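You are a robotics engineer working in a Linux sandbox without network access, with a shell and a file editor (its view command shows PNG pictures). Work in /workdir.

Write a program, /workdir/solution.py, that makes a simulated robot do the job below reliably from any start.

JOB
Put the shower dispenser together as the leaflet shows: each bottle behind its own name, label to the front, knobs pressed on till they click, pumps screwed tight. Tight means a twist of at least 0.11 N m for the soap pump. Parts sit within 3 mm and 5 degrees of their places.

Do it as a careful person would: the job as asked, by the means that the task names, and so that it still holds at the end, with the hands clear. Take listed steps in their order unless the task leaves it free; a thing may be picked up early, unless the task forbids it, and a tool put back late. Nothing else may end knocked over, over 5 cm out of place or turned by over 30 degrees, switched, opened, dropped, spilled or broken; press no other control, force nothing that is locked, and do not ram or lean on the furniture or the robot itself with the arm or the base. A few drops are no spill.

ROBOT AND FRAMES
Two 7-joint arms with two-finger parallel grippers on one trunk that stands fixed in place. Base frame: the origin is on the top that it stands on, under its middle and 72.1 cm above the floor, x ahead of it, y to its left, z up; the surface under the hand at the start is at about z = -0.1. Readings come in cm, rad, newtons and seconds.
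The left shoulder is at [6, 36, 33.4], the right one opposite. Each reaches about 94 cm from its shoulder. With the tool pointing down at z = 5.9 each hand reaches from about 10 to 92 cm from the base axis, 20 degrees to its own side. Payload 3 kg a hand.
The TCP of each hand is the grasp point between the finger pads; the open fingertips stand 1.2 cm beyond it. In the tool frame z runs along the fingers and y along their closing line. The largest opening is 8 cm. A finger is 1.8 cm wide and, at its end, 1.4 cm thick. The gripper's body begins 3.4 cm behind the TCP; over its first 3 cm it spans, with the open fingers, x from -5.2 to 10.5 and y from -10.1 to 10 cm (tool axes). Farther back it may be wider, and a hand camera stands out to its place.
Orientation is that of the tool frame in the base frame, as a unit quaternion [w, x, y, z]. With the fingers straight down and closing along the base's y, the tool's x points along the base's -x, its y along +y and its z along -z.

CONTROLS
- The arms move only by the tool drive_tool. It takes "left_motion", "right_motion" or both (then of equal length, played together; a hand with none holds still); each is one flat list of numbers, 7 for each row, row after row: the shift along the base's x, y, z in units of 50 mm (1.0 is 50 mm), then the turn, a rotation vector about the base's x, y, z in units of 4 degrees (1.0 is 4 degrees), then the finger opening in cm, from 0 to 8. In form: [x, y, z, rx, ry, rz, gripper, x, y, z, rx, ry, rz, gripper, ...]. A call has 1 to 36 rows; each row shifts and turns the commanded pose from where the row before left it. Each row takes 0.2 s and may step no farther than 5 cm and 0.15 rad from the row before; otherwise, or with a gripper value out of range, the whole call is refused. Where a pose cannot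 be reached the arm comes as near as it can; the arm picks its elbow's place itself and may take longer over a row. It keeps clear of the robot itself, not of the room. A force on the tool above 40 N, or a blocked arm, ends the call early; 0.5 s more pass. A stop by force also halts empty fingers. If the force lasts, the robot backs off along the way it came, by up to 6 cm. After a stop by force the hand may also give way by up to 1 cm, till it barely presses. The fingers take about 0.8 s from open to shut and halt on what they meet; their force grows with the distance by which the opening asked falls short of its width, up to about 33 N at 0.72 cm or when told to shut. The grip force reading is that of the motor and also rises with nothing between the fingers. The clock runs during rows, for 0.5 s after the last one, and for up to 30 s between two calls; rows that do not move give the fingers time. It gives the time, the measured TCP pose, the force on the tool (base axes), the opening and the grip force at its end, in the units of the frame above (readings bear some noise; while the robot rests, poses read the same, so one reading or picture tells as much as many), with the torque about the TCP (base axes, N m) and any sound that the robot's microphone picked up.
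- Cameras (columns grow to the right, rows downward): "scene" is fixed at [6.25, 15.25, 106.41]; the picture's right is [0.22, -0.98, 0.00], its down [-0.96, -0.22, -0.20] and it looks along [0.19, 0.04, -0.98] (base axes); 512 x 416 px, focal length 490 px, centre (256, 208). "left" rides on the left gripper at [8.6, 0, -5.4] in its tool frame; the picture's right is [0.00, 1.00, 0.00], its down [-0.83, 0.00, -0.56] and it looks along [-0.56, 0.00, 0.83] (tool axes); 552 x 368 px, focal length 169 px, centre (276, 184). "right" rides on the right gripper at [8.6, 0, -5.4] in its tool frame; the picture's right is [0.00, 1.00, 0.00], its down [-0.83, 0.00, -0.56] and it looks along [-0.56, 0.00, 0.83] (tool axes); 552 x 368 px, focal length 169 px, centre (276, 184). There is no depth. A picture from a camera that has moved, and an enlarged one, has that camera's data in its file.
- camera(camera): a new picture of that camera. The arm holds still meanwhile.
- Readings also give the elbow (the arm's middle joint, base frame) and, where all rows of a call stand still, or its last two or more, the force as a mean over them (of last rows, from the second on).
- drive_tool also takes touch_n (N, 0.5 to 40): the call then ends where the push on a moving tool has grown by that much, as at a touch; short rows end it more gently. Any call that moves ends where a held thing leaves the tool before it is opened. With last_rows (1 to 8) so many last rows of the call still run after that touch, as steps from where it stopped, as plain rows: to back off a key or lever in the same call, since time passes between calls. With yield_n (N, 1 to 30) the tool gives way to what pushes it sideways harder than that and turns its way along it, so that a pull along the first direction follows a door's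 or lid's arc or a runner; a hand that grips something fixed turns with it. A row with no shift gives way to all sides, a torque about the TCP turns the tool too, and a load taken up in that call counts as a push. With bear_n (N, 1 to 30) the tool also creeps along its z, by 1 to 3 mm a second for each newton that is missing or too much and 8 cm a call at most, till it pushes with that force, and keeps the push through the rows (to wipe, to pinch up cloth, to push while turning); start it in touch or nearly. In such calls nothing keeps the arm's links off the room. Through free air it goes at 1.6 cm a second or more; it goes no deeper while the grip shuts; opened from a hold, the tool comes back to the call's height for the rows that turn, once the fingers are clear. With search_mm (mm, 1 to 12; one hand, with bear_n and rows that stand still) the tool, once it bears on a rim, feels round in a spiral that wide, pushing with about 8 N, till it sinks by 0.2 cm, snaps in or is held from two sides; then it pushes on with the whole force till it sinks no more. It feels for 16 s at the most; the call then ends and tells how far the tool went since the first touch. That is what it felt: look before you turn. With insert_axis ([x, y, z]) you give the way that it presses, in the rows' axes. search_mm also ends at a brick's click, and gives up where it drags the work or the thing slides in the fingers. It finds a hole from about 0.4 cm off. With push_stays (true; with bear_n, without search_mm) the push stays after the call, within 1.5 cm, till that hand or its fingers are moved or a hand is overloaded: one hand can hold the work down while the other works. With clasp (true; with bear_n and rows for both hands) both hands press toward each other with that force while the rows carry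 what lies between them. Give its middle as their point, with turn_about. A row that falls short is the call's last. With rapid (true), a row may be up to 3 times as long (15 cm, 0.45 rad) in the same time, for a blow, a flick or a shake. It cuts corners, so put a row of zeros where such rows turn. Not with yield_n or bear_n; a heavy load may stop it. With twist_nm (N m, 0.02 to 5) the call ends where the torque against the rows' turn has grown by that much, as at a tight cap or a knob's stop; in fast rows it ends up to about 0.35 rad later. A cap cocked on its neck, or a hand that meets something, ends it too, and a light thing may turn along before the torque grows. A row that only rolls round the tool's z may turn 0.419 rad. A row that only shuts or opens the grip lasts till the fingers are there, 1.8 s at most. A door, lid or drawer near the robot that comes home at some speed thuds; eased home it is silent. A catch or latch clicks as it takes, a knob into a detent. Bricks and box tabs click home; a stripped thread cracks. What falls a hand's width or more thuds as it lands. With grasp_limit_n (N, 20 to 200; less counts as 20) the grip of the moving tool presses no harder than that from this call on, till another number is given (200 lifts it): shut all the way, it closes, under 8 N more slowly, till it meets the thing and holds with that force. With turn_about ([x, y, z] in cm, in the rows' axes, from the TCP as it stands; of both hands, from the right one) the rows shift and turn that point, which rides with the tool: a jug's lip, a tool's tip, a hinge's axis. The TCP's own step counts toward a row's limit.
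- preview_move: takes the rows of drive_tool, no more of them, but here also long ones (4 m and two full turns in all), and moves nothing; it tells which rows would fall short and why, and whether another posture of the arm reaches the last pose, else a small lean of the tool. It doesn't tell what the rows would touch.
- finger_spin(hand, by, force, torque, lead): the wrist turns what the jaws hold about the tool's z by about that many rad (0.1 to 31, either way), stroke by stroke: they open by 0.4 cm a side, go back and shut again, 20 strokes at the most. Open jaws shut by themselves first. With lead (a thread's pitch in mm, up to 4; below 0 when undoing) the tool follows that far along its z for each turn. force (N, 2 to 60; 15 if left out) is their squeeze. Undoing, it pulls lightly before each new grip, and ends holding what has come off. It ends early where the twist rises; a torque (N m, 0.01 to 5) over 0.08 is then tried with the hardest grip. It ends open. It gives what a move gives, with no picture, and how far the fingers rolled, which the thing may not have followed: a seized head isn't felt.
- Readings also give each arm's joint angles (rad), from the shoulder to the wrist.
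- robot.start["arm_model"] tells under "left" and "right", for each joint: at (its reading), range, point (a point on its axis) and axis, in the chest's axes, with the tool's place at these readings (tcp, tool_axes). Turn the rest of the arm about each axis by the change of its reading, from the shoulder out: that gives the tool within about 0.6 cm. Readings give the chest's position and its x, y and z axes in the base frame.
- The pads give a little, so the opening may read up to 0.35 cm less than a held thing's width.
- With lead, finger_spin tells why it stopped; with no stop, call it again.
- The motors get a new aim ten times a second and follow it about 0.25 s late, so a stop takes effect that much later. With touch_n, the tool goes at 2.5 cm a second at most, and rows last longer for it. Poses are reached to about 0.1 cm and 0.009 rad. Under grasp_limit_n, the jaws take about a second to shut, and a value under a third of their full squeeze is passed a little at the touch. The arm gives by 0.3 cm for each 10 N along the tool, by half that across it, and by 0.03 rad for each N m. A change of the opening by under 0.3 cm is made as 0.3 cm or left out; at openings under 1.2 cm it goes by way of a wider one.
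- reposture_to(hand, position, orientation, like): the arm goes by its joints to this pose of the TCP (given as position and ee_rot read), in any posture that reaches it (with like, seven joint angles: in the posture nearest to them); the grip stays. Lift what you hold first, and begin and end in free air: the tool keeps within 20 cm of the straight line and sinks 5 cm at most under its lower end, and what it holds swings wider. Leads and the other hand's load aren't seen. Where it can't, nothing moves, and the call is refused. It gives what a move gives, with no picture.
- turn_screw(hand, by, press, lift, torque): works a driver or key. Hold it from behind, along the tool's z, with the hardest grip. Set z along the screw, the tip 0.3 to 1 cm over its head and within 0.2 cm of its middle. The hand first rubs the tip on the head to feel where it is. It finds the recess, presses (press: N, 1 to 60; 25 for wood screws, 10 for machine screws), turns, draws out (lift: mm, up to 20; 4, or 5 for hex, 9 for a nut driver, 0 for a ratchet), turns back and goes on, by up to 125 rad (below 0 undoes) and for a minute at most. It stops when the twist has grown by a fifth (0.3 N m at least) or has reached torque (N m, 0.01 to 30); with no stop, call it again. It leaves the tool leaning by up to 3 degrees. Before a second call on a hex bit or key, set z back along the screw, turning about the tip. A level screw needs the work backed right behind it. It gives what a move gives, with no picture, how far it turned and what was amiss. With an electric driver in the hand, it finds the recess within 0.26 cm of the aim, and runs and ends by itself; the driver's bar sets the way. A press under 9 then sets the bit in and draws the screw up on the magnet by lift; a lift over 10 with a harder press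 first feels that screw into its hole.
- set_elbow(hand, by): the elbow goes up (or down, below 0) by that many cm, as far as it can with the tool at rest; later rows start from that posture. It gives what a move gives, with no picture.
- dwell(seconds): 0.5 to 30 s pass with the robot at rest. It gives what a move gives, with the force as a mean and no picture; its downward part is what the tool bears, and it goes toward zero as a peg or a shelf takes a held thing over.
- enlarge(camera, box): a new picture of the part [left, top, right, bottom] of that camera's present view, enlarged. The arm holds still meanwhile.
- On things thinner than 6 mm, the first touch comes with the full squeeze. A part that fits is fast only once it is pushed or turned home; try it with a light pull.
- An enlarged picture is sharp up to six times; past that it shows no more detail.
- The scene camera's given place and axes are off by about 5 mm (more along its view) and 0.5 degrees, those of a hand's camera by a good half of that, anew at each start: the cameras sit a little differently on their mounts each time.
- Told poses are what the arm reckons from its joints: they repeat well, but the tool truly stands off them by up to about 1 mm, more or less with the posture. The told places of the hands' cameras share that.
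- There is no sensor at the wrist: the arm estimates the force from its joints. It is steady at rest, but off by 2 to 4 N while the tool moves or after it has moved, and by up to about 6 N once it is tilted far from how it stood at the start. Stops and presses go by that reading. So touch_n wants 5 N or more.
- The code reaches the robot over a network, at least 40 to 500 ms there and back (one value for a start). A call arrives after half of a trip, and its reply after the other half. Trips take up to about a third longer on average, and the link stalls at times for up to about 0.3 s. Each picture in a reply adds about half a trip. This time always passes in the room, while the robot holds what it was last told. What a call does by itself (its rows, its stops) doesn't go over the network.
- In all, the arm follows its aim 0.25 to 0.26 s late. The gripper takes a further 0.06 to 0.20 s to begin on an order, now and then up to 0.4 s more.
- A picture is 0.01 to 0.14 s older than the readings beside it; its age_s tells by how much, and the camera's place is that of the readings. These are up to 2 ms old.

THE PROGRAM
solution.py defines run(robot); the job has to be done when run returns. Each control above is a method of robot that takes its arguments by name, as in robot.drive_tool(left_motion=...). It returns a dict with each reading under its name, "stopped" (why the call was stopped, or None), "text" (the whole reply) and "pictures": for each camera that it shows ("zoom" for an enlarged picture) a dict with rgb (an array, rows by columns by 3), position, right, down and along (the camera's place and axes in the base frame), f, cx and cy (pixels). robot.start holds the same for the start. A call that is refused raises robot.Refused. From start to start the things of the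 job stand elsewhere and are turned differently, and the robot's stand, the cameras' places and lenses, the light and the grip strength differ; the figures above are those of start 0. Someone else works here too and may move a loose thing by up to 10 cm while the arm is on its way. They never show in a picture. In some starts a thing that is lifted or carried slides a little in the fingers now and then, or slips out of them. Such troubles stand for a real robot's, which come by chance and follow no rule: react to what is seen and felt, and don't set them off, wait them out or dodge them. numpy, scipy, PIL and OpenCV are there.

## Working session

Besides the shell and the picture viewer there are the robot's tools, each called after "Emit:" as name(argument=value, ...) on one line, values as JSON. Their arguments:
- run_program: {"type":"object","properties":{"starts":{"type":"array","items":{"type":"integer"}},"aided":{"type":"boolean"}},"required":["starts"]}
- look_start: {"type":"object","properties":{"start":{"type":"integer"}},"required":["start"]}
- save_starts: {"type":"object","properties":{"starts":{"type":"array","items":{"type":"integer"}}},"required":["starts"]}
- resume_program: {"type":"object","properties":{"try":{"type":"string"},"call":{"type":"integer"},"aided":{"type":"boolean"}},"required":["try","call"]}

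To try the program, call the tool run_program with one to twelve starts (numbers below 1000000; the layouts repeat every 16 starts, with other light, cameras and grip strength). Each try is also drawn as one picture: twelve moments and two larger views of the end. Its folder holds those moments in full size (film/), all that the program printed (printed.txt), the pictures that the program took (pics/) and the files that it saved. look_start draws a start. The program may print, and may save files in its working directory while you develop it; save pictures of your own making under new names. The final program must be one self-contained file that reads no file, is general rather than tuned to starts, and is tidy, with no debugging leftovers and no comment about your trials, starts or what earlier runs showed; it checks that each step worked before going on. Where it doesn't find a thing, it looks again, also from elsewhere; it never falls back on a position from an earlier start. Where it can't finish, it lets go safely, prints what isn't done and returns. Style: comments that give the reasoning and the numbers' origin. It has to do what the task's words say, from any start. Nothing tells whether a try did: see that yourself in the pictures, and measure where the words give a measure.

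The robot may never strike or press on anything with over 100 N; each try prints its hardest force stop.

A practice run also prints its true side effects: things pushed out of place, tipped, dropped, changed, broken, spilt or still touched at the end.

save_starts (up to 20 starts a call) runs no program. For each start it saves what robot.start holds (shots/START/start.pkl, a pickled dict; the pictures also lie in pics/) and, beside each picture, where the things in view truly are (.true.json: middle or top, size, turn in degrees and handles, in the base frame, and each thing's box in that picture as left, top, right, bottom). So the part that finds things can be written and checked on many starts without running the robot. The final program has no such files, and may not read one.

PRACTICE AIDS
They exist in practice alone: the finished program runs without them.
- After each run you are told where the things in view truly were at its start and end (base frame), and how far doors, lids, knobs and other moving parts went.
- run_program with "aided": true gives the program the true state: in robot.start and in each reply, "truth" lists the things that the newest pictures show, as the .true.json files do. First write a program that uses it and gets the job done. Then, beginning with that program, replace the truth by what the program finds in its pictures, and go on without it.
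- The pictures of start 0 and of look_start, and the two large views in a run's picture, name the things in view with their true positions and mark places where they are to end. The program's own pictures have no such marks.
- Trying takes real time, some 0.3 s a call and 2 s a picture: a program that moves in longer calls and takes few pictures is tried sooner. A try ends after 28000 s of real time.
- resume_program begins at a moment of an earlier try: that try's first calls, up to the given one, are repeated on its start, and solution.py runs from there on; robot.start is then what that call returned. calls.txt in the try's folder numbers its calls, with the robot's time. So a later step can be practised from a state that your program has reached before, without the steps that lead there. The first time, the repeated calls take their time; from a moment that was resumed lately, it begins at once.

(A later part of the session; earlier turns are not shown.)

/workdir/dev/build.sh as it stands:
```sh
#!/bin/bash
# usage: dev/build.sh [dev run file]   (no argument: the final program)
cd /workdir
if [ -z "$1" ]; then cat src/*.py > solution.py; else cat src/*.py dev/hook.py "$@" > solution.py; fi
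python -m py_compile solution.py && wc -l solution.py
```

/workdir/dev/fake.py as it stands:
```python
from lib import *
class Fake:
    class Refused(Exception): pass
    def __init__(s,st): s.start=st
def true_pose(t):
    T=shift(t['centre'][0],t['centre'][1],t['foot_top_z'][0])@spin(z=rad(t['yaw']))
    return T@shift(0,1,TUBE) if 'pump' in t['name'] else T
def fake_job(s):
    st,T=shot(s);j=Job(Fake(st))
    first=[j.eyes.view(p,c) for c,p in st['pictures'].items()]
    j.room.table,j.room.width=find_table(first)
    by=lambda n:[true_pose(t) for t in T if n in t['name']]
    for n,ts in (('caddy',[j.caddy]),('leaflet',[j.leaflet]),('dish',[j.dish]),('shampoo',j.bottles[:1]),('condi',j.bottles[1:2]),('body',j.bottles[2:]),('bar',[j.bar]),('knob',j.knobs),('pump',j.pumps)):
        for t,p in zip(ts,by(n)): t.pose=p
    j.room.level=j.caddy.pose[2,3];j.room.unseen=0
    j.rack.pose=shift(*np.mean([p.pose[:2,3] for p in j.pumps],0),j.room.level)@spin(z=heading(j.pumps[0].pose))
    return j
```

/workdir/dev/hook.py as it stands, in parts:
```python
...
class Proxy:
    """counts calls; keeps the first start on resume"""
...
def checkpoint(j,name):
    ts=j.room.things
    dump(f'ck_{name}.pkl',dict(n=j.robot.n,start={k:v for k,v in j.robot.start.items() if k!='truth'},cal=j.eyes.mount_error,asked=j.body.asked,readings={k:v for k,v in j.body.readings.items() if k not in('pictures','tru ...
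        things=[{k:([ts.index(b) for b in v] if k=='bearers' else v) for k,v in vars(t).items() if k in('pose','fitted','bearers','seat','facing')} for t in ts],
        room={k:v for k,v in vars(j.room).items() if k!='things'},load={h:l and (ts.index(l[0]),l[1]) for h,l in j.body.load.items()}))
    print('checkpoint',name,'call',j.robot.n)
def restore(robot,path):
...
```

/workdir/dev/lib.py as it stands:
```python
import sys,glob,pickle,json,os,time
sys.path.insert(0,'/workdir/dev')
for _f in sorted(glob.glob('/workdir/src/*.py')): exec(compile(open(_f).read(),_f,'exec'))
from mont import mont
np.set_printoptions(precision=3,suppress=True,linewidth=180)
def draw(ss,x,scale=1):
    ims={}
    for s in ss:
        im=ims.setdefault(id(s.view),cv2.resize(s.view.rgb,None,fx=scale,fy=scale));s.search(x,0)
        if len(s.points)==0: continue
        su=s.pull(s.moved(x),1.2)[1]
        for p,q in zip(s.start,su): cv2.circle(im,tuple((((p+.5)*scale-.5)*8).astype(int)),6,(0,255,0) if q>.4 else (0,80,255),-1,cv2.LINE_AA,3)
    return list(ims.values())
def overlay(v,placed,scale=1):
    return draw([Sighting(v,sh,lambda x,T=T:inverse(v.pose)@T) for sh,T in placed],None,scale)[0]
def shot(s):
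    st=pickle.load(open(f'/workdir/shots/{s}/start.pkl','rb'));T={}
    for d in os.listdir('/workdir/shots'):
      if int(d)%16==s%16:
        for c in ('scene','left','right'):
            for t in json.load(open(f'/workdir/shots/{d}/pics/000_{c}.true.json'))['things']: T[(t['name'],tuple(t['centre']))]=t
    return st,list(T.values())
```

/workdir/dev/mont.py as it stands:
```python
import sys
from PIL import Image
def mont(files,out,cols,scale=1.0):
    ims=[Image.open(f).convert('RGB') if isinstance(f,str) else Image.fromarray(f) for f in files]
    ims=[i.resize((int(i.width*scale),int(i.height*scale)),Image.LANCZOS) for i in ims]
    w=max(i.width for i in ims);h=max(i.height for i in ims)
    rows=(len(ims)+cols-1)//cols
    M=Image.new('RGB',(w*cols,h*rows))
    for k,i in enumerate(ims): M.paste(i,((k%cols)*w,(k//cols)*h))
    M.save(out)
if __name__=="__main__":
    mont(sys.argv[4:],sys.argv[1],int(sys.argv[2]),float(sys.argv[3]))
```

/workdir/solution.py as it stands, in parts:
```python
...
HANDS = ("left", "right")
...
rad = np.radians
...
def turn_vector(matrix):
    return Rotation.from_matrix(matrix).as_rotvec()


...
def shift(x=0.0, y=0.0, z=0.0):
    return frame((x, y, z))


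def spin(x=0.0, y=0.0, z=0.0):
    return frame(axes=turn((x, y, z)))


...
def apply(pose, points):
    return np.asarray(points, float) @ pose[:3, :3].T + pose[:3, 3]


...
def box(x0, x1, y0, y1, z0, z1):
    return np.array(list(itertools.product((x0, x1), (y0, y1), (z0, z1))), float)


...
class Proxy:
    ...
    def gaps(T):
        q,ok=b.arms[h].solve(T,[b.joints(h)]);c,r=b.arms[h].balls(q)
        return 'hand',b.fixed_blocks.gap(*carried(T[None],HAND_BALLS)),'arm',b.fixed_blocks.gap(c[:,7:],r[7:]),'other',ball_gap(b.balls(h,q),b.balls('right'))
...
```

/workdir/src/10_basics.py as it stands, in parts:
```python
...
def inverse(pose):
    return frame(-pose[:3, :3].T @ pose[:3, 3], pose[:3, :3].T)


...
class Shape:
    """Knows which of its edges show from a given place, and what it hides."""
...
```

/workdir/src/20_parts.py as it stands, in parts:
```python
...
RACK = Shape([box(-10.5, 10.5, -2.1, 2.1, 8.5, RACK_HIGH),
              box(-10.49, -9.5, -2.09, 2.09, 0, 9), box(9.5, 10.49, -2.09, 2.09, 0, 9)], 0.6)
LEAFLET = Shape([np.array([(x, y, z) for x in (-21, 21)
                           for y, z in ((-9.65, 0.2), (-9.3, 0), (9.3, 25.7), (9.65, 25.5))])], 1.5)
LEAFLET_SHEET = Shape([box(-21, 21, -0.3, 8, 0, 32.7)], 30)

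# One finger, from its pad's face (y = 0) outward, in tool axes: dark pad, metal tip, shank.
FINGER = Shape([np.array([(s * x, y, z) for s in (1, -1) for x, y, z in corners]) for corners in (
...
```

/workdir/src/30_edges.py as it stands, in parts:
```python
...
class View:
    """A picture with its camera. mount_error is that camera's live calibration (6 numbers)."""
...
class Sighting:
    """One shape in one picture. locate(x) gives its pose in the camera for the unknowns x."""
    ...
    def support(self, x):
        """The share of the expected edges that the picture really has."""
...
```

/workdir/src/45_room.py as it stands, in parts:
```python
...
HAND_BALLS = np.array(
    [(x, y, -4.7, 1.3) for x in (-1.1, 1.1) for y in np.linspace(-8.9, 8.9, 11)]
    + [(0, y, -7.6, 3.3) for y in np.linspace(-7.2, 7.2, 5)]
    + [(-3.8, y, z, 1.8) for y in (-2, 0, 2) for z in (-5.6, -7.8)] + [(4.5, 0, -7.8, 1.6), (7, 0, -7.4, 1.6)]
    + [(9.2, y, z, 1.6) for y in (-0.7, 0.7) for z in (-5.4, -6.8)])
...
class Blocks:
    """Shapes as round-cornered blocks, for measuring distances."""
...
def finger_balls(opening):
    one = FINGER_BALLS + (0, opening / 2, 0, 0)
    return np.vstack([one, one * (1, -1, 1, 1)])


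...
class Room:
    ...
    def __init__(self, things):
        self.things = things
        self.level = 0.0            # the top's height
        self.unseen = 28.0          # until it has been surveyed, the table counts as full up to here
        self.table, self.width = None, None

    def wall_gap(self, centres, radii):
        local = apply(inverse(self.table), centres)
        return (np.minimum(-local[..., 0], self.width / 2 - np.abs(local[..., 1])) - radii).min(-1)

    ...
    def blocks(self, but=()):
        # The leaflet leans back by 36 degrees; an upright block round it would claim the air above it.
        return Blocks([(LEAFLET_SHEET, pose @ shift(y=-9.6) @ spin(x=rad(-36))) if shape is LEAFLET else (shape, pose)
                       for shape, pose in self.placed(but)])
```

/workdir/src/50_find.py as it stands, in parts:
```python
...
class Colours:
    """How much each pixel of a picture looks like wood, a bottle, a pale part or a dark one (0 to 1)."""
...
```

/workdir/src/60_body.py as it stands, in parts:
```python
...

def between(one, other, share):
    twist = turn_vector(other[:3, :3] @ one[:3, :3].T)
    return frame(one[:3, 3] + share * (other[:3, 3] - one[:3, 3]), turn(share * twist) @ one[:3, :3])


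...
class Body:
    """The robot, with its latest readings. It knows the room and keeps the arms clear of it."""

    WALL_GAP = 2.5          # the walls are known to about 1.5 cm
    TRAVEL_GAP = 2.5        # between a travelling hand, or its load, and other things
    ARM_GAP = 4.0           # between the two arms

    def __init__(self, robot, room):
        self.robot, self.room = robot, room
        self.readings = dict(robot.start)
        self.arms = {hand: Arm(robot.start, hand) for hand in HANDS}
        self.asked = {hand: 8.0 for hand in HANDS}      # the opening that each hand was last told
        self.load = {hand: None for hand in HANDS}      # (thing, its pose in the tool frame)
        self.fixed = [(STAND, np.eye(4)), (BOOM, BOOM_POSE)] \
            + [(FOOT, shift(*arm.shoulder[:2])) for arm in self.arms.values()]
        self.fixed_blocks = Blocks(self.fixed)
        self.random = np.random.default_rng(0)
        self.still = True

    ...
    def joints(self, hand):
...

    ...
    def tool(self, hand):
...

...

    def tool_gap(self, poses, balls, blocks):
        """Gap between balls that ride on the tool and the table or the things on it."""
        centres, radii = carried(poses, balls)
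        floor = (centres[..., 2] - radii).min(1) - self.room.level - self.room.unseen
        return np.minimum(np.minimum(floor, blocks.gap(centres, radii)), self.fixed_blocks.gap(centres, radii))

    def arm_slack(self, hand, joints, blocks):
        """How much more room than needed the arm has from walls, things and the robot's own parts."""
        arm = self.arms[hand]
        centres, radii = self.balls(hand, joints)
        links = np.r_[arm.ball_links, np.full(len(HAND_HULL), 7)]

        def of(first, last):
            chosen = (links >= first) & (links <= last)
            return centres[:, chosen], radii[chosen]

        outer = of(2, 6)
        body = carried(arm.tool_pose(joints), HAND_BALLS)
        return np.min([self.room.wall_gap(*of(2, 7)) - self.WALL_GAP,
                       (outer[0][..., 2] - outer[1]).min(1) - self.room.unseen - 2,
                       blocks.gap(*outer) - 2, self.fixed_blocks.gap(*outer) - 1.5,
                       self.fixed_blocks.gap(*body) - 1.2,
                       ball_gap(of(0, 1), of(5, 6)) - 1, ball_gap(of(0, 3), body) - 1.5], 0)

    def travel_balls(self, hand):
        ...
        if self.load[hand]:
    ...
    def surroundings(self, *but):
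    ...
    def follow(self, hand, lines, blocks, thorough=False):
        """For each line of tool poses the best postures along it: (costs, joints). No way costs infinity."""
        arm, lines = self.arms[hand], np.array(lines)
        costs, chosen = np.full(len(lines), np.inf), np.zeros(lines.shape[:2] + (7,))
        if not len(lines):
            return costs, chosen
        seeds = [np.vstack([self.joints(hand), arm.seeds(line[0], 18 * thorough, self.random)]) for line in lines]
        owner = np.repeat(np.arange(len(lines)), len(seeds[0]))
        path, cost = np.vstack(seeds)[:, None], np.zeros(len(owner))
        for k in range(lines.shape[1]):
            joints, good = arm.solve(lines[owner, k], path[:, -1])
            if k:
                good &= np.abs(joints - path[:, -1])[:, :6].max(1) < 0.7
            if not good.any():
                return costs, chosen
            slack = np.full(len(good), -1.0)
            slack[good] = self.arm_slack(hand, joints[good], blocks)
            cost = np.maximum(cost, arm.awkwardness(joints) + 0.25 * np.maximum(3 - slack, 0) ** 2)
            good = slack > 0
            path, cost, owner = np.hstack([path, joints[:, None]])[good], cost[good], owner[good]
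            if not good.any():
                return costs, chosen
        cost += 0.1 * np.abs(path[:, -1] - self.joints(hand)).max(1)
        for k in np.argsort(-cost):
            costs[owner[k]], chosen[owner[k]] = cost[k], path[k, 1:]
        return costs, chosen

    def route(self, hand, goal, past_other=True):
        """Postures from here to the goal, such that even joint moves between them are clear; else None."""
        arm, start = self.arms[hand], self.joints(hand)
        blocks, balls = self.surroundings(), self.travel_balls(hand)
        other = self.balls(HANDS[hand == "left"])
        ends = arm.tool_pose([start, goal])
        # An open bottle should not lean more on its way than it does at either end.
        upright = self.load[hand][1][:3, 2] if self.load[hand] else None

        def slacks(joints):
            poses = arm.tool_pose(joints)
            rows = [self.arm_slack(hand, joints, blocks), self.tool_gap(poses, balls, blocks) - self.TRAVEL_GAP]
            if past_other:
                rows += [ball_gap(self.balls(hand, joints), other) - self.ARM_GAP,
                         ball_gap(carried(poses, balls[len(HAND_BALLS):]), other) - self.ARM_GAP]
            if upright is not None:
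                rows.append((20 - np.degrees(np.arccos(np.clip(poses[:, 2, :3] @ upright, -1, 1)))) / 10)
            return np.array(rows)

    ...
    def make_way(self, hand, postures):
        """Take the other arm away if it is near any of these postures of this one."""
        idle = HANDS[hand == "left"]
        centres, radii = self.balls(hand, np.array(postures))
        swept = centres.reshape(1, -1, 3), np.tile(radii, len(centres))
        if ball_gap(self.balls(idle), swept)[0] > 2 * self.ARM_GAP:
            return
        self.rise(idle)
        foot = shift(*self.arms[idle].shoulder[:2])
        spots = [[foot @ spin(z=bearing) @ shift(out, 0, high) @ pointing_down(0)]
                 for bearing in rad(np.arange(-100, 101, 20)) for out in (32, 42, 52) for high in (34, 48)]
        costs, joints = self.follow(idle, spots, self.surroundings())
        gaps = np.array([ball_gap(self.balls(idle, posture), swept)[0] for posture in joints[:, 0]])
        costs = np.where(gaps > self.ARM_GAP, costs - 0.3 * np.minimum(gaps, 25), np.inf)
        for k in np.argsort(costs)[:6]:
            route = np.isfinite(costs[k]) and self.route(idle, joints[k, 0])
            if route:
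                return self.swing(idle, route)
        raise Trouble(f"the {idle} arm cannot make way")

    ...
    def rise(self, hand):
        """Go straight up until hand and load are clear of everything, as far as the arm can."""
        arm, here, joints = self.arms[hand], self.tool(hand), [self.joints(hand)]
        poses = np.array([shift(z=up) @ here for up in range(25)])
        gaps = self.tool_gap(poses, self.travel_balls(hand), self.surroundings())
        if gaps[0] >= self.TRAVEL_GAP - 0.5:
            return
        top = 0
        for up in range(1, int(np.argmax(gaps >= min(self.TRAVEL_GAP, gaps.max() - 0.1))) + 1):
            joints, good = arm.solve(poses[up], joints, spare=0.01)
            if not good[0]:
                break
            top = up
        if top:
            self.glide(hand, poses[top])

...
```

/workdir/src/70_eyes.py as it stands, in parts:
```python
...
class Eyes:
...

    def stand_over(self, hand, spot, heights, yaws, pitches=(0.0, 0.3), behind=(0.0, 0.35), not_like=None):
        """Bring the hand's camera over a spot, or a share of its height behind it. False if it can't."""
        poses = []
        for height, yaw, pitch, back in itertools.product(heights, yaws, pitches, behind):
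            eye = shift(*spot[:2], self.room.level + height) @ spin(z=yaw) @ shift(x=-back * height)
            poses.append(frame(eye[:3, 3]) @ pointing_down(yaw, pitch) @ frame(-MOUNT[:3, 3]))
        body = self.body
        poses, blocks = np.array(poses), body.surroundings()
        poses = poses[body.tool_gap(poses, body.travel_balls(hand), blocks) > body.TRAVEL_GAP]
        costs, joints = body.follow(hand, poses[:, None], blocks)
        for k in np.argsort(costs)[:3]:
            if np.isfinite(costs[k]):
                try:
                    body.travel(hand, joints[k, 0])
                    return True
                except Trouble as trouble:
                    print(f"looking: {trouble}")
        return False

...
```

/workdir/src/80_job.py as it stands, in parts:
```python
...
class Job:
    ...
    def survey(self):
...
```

Emit:
resume_program(try="013_start2", call=50)

```text
start 2: the program ran to its end; ended at 110 s after 31 calls; force stops 0; side effects: none; picture: runs/014_start2/film.png
truly, at the start (base frame, cm): dispenser caddy middle [40.7, -19.9, 5.7], turned -82.0 degrees; drip dish middle [29.3, -40.5, 0.4], turned -75.0 degrees; shampoo bottle middle [23.4, 5.8, 5.6], turned -66.0 degrees; conditioner bottle middle [26.1, 17.1, 5.6], turned -66.0 degrees; body wash bottle middle [15.9, -12.8, 5.6], turned -105.0 degrees; locking bar middle [39.6, 8.2, 1.0], turned -84.0 degrees; lock knob middle [38.3, -38.4, 0.7], turned -95.0 degrees; lock knob middle [39.3, -51.8, 0.7], turned -117.0 degrees; soap pump middle [44.9, -41.6, 6.9], turned -84.0 degrees; soap pump middle [45.7, -48.5, 6.9], turned -84.0 degrees; soap pump middle [46.4, -55.5, 6.9], turned -84.0 degrees; leaflet middle [59.2, -25.0, 12.9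], turned -84.0 degrees
truly, at the end (base frame, cm): dispenser caddy middle [40.7, -19.9, 5.7], turned -82.0 degrees; drip dish middle [29.4, -40.6, 0.4], turned -75.0 degrees; shampoo bottle middle [22.7, 6.7, 5.6], turned -76.0 degrees; conditioner bottle middle [26.1, 17.1, 5.6], turned -66.0 degrees; body wash bottle middle [15.9, -12.8, 5.6], turned -105.0 degrees; locking bar middle [39.6, 8.2, 1.0], turned -84.0 degrees; lock knob middle [38.3, -38.4, 0.7], turned -95.0 degrees; soap pump middle [44.9, -41.6, 6.9], turned -84.0 degrees; soap pump middle [45.7, -48.5, 6.9], turned -84.0 degrees; soap pump middle [46.4, -55.5, 6.9], turned -84.0 degrees; leaflet middle [59.2, -25.0, 12.9], turned -84.0 degrees
[27.64 -33.74 7.31 yaw 105.2 tilt 179.7] (-1, 0, 0) every row is in reach ('hand', array([-5.54]), 'arm', array([-0.23]), 'other', array([-0.56]))
  ok 1 ('hand', array([4.2]), 'arm', array([6.]), 'other', array([9.17]))
  ok 2 ('hand', array([3.61]), 'arm', array([6.]), 'other', array([8.66]))
  refused 3 ('hand', array([3.01]), 'arm', array([6.]), 'other', array([8.07]))
[27.63 -28.65 15.34 yaw 105.2 tilt 179.8] (-1, 0, 0) left hand would fall short: row 23 (row 23: the arm would meet the other arm; short by 0.3 cm and 0.0 rad; no clear posture reaches the last pose from here; it does with the tool turned by [-0.14, 0.5 ('hand', array([0.03]), 'arm', array([5.31]), 'other', array([3.84]))
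  ok 1 ('hand', array([5.63]), 'arm', array([6.]), 'other', array([7.12]))
  ok 2 ('hand', array([5.08]), 'arm', array([6.]), 'other', array([7.58]))
  ok 3 ('hand', array([4.52]), 'arm', array([6.]), 'other', array([7.42]))
  ok 4 ('hand', array([3.97]), 'arm', array([6.]), 'other', array([6.96]))
  ok 5 ('hand', array([3.42]), 'arm', array([6.]), 'other', array([6.51]))
  ok 6 ('hand', array([2.88]), 'arm', array([6.]), 'other', array([6.07]))
  refused 7 ('hand', array([2.35]), 'arm', array([6.]), 'other', array([5.64]))
[24.65 1.44 7.28 yaw 105.2 tilt 179.8] (-1, 0, 0) every row is in reach ('hand', array([-1.32]), 'arm', array([6.]), 'other', array([20.97]))
  ok 1 ('hand', array([6.]), 'arm', array([6.]), 'other', array([22.92]))
  ok 2 ('hand', array([6.]), 'arm', array([6.]), 'other', array([23.39]))
  ok 3 ('hand', array([6.]), 'arm', array([6.]), 'other', array([23.87]))
  ok 4 ('hand', array([6.]), 'arm', array([6.]), 'other', array([24.21]))
  ok 5 ('hand', array([5.58]), 'arm', array([6.]), 'other', array([23.81]))
  ok 6 ('hand', array([4.8]), 'arm', array([6.]), 'other', array([23.43]))
  ok 7 ('hand', array([4.02]), 'arm', array([6.]), 'other', array([23.07]))
  ok 8 ('hand', array([3.24]), 'arm', array([6.]), 'other', array([22.72]))
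  ok 9 ('hand', array([2.46]), 'arm', array([6.]), 'other', array([22.38]))
  ok 10 ('hand', array([1.68]), 'arm', array([6.]), 'other', array([22.06]))
  ok 11 ('hand', array([0.9]), 'arm', array([6.]), 'other', array([21.75]))
  ok 12 ('hand', array([0.12]), 'arm', array([6.]), 'other', array([21.46]))
  ok 13 ('hand', array([-0.66]), 'arm', array([6.]), 'other', array([21.19]))
```

```bash
cd /workdir
cat > dev/t4.py <<'EOF'
from fake import *
j=fake_job(2)
def load(r,cal):
    v=View(r,r['camera'],cal.get(r['camera'],np.zeros(6)),r['opening']);v.colours=Colours(v.rgb);v.robot=np.unpackbits(r['robot'])[:v.rgb[...,0].size].reshape(v.rgb.shape[:2])>0;return v
cal=pickle.load(open('runs/010_start2/ck_a.pkl','rb'))['cal']
vs=[load(r,cal) for r in pickle.load(open('runs/009_start2/survey.pkl','rb'))]
mont([overlay(v,[(LEAFLET,j.leaflet.pose),(RACK,j.rack.pose)]) for v in vs[:4]],'tmp/m.png',2)
EOF
python dev/t4.py
```

```text
(no output)
```

View /workdir/tmp/m.png

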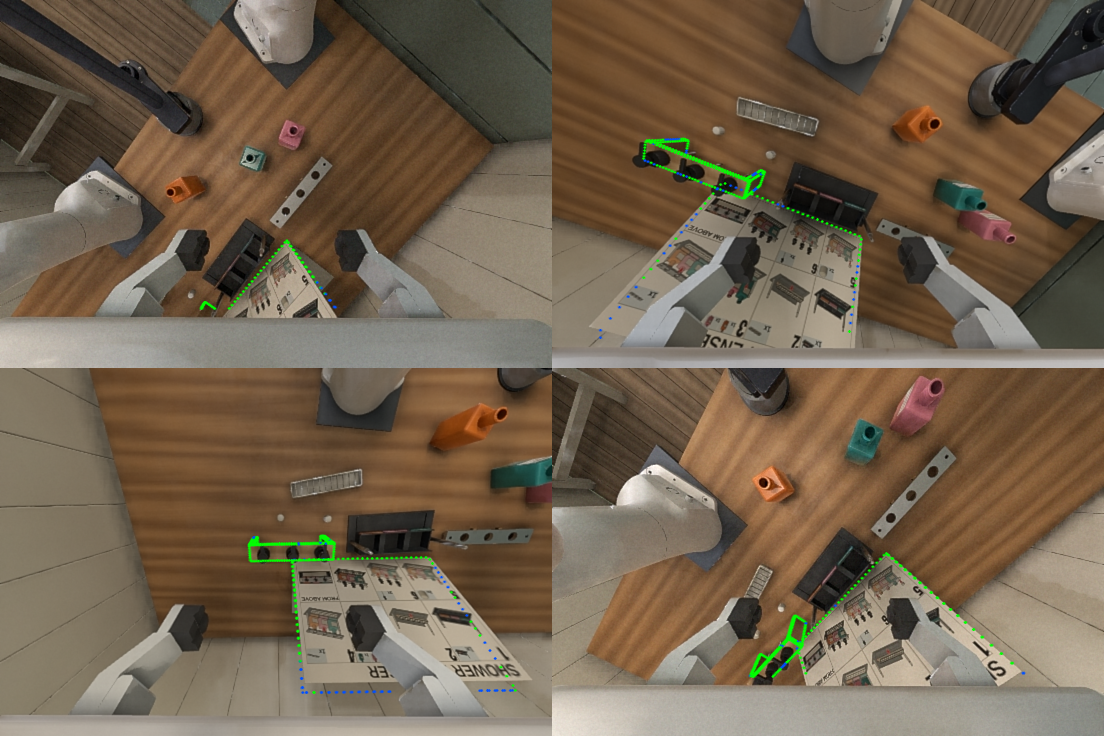

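```bash
cd /workdir && cat >> dev/fake.py <<'EOF'
def load(r,cal=None):
    v=View(r,r['camera'],r['cal'] if cal is None else cal.get(r['camera'],np.zeros(6)),r['opening']);v.colours=Colours(v.rgb);v.robot=np.unpackbits(r['robot'])[:v.rgb[...,0].size].reshape(v.rgb.shape[:2])>0;return v
EOF
cat >> dev/t4.py <<'EOF'
for y in np.arange(0,8,.5):
    S=Shape([np.array([(x, yy, z) for x in (-21, 21) for yy, z in ((-9.65, 0.2), (-9.5, 0), (y, 26.5), (y+.15, 26.4))])], .5)
    print(y,[round(Sighting(v,S,lambda x:inverse(v.pose)@j.leaflet.pose).support(None),2) for v in vs[:4]])
EOF
python dev/t4.py; python dev/mont.py tmp/m.png 3 0.7 $(ls runs/004_start7/pics/*zoom.png | head -9)
```

```text
0.0 [0.63, 0.42, 0.48, 0.71]
0.5 [0.63, 0.43, 0.57, 0.73]
1.0 [0.64, 0.44, 0.6, 0.73]
1.5 [0.64, 0.47, 0.58, 0.74]
2.0 [0.65, 0.49, 0.55, 0.75]
2.5 [0.66, 0.52, 0.54, 0.76]
3.0 [0.69, 0.55, 0.57, 0.76]
3.5 [0.74, 0.59, 0.57, 0.76]
4.0 [0.78, 0.62, 0.62, 0.77]
4.5 [0.82, 0.66, 0.67, 0.77]
5.0 [0.84, 0.72, 0.67, 0.77]
5.5 [0.85, 0.75, 0.76, 0.79]
6.0 [0.86, 0.7, 0.64, 0.78]
6.5 [0.86, 0.61, 0.48, 0.78]
7.0 [0.85, 0.55, 0.47, 0.78]
7.5 [0.84, 0.54, 0.54, 0.78]
```

View /workdir/tmp/m.png

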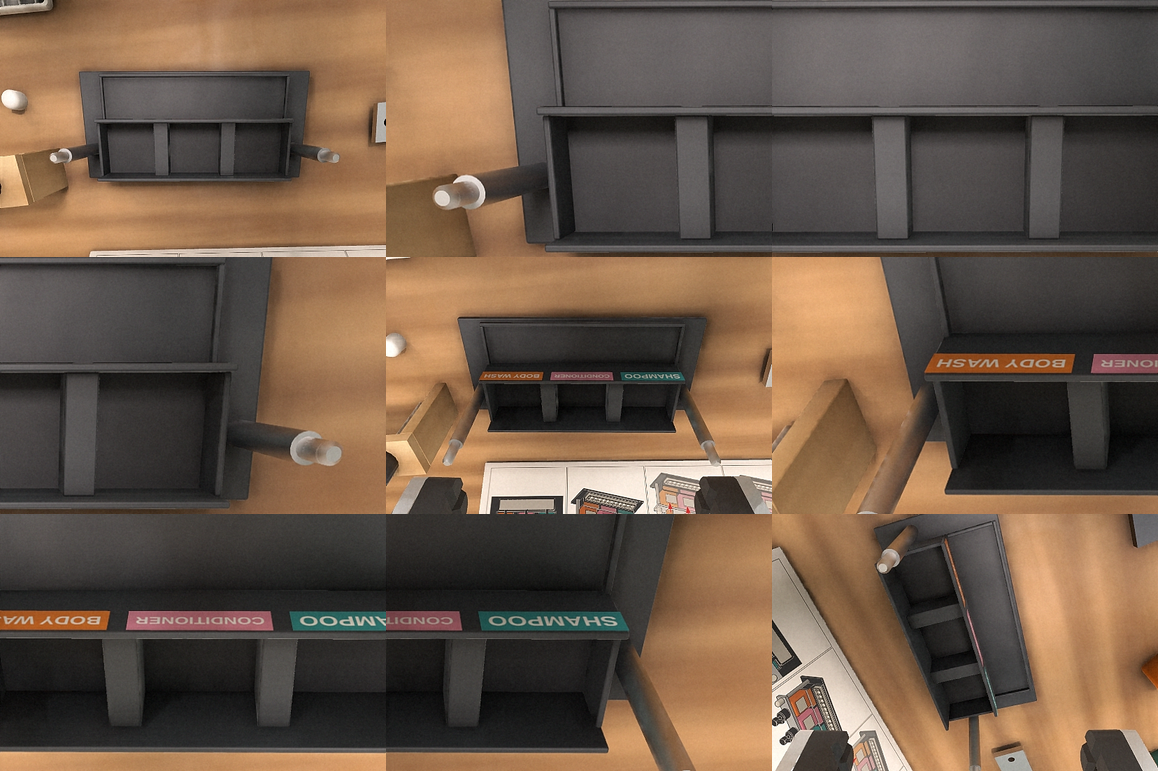

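```bash
cd /workdir && python - <<'EOF'
import re
def sub(f,a,b,n=1):
    s=open(f).read(); assert a in s,(f,a); open(f,'w').write(s.replace(a,b) if n==0 else s.replace(a,b,n))
f='src/20_parts.py'
s=open(f).read();i=s.index('LEAFLET = ');k=s.index('# One finger')
open(f,'w').write(s[:i]+'''LEAFLET_SHEET = Shape([box(-21, 21, 0, 0.2, 0, 30.4)], 30)
LEAFLET_LEAN = shift(0, -9.65, 0.15) @ spin(x=rad(-30))
LEAFLET = Shape([apply(LEAFLET_LEAN, LEAFLET_SHEET.corners)], 1.5)

'''+s[k:])
f='src/45_room.py'
sub(f,'''        # The leaflet leans back by 36 degrees; an upright block round it would claim the air above it.
        return Blocks([(LEAFLET_SHEET, pose @ shift(y=-9.6) @ spin(x=rad(-36))) if shape is LEAFLET else (shape, pose)''','''        # The leaflet leans back; an upright block round it would claim the air above it.
        return Blocks([(LEAFLET_SHEET, pose @ LEAFLET_LEAN) if shape is LEAFLET else (shape, pose)''')
sub(f,"self.unseen = 28.0          # until it has been surveyed, the table counts as full up to here",
 "self.cruise = 28.0          # travel stays above this: anything might stand lower down, unseen or moved")
f='src/60_body.py'
sub(f,'''        floor = (centres[..., 2] - radii).min(1) - self.room.level - self.room.unseen
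        return np.minimum(np.minimum(floor, blocks.gap(centres, radii)), self.fixed_blocks.gap(centres, radii))
''','''        above = (centres[..., 2] - radii).min(1) - self.room.level - floor
        return np.minimum(np.minimum(above, blocks.gap(centres, radii)), self.fixed_blocks.gap(centres, radii))

    def travel_slack(self, poses, balls, blocks):
        return self.tool_gap(poses, balls, blocks, self.room.cruise) - self.TRAVEL_GAP
''')
sub(f,"def tool_gap(self, poses, balls, blocks):","def tool_gap(self, poses, balls, blocks, floor=0.0):")
sub(f,"def arm_slack(self, hand, joints, blocks):","def arm_slack(self, hand, joints, blocks, travelling):")
sub(f,'''        return np.min([self.room.wall_gap(*of(2, 7)) - self.WALL_GAP,
                       (outer[0][..., 2] - outer[1]).min(1) - self.room.unseen - 2,
                       blocks.gap(*outer) - 2, self.fixed_blocks.gap(*outer) - 1.5,
                       self.fixed_blocks.gap(*body) - 1.2,
''','''        foot = self.feet[other_than(hand)]
        return np.min([self.room.wall_gap(*of(2, 7)) - self.WALL_GAP,
                       (outer[0][..., 2] - outer[1]).min(1) - travelling * self.room.cruise - 2,
                       blocks.gap(*of(2, 5)) - 1.5, blocks.gap(*of(6, 6)) - 0.3,
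                       self.fixed_blocks.gap(*outer) - 1.5, self.fixed_blocks.gap(*body) - 1.2,
                       np.minimum(foot.gap(*outer, 9.0), foot.gap(*body, 9.0)) - travelling * self.ARM_GAP,
''')
sub(f,"        self.fixed_blocks = Blocks(self.fixed)\n","        self.fixed_blocks = Blocks(self.fixed)\n        self.feet = {hand: Blocks([foot]) for hand, foot in zip(HANDS, self.fixed[2:])}\n")
sub(f,"def between(one","def other_than(hand):\n    return HANDS[hand == \"left\"]\n\n\ndef between(one")
sub(f,'self.balls(HANDS[hand == "left"])','self.balls(other_than(hand))')
sub(f,'idle = HANDS[hand == "left"]','idle = other_than(hand)')
sub(f,"ARM_GAP = 4.0           # between the two arms","ARM_GAP = 4.0           # between the two arms; reposture_to itself wants about 3.3 cm")
sub(f,'''"""For each line of tool poses the best postures along it: (costs, joints). No way costs infinity."""''',
'''"""The best postures along each line of tool poses, whose last one is travelled to: (costs, joints).

        A line that can't be followed costs infinity.
        """''')
sub(f,"self.arm_slack(hand, joints[good], blocks)","self.arm_slack(hand, joints[good], blocks, k == lines.shape[1] - 1)")
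sub(f,"rows = [self.arm_slack(hand, joints, blocks), self.tool_gap(poses, balls, blocks) - self.TRAVEL_GAP]","rows = [self.arm_slack(hand, joints, blocks, True), self.travel_slack(poses, balls, blocks)]")
sub(f,'''        gaps = self.tool_gap(poses, self.travel_balls(hand), self.surroundings())
        if gaps[0] >= self.TRAVEL_GAP - 0.5:
            return
        top = 0
        for up in range(1, int(np.argmax(gaps >= min(self.TRAVEL_GAP, gaps.max() - 0.1))) + 1):''','''        slack = self.travel_slack(poses, self.travel_balls(hand), self.surroundings())
        if slack[0] >= -0.5:
            return
        top = 0
        for up in range(1, int(np.argmax(slack >= min(0, slack.max() - 0.1))) + 1):''')
sub(f,'''    def route(self, hand, goal''','''    def descents(self, hand, goals, opening, blocks, loads=None):
        """Plan a straight way down from travelling height to each tool pose: (costs, joints from below up)."""
        costs, chosen = np.full(len(goals), np.inf), np.zeros((len(goals), 4, 7))
        fingers, ups = finger_balls(opening), np.arange(0, 28, 1.5)
        lines, tight = {}, np.zeros(len(goals))
        for k, goal in enumerate(goals):
            poses = np.array([shift(z=up) @ goal for up in ups])
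            gap = self.tool_gap(poses, HAND_BALLS, blocks).min()
            if gap > 0.5 and self.tool_gap(poses, fingers, blocks).min() > 0:
                balls = np.vstack([HAND_BALLS, fingers, *([loads[k]] if loads else [])])
                top = ups[np.argmax(np.r_[self.travel_slack(poses[:-1], balls, blocks) >= 0, True])]
                lines[k], tight[k] = [shift(z=up) @ goal for up in np.linspace(0, top, 4)], max(0, 1.8 - gap)
        if lines:
            costs[list(lines)], chosen[list(lines)] = self.follow(hand, list(lines.values()), blocks, thorough=True)
        return costs + tight, chosen

    def can_glide(self, hand, goal):
        """Ask the robot itself, whose idea of its limits is the one that counts."""
        here = self.tool(hand)
        row = [*(goal[:3, 3] - here[:3, 3]) / 5, *np.degrees(turn_vector(goal[:3, :3] @ here[:3, :3].T)) / 4]
        rows = [*(float(v) / 8 for v in row), self.asked[hand]] * 8
        return "fall short" not in self.robot.preview_move(**{f"{hand}_motion": rows})["text"]

    def route(self, hand, goal''')
f='src/70_eyes.py'
sub(f,", not_like=None","")
sub(f,"body.tool_gap(poses, body.travel_balls(hand), blocks) > body.TRAVEL_GAP","body.travel_slack(poses, body.travel_balls(hand), blocks) > 0")
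EOF
cat > dev/ed.py <<'EOF'
def sub(f,a,b,n=1):
    import glob
    f=glob.glob(f'/workdir/src/{f}*')[0] if f[0].isdigit() else f
    s=open(f).read(); assert a in s,(f,a); open(f,'w').write(s.replace(a,b) if n==0 else s.replace(a,b,n))
def cut(f,a,b,new):
    """replace from a up to (not including) b; b=None: to the end"""
    import glob
    f=glob.glob(f'/workdir/src/{f}*')[0]
    s=open(f).read(); i=s.index(a); k=len(s) if b is None else s.index(b,i+1); open(f,'w').write(s[:i]+new+s[k:])
EOF
cat > dev/build.sh <<'EOF'
#!/bin/bash
# usage: dev/build.sh [dev run file]   (no argument: the final program, #DEV lines stripped)
cd /workdir
if [ -z "$1" ]; then cat src/*.py | grep -v '#DEV$' > solution.py; else cat src/*.py dev/hook.py "$@" > solution.py; fi
python -m py_compile solution.py && wc -l solution.py
EOF
R=runs/005_start2/pics; python dev/mont.py tmp/m.png 4 0.5 $R/0{06,11,17,23,30,36,42,48}_zoom.png
```

```text
(no output)
```

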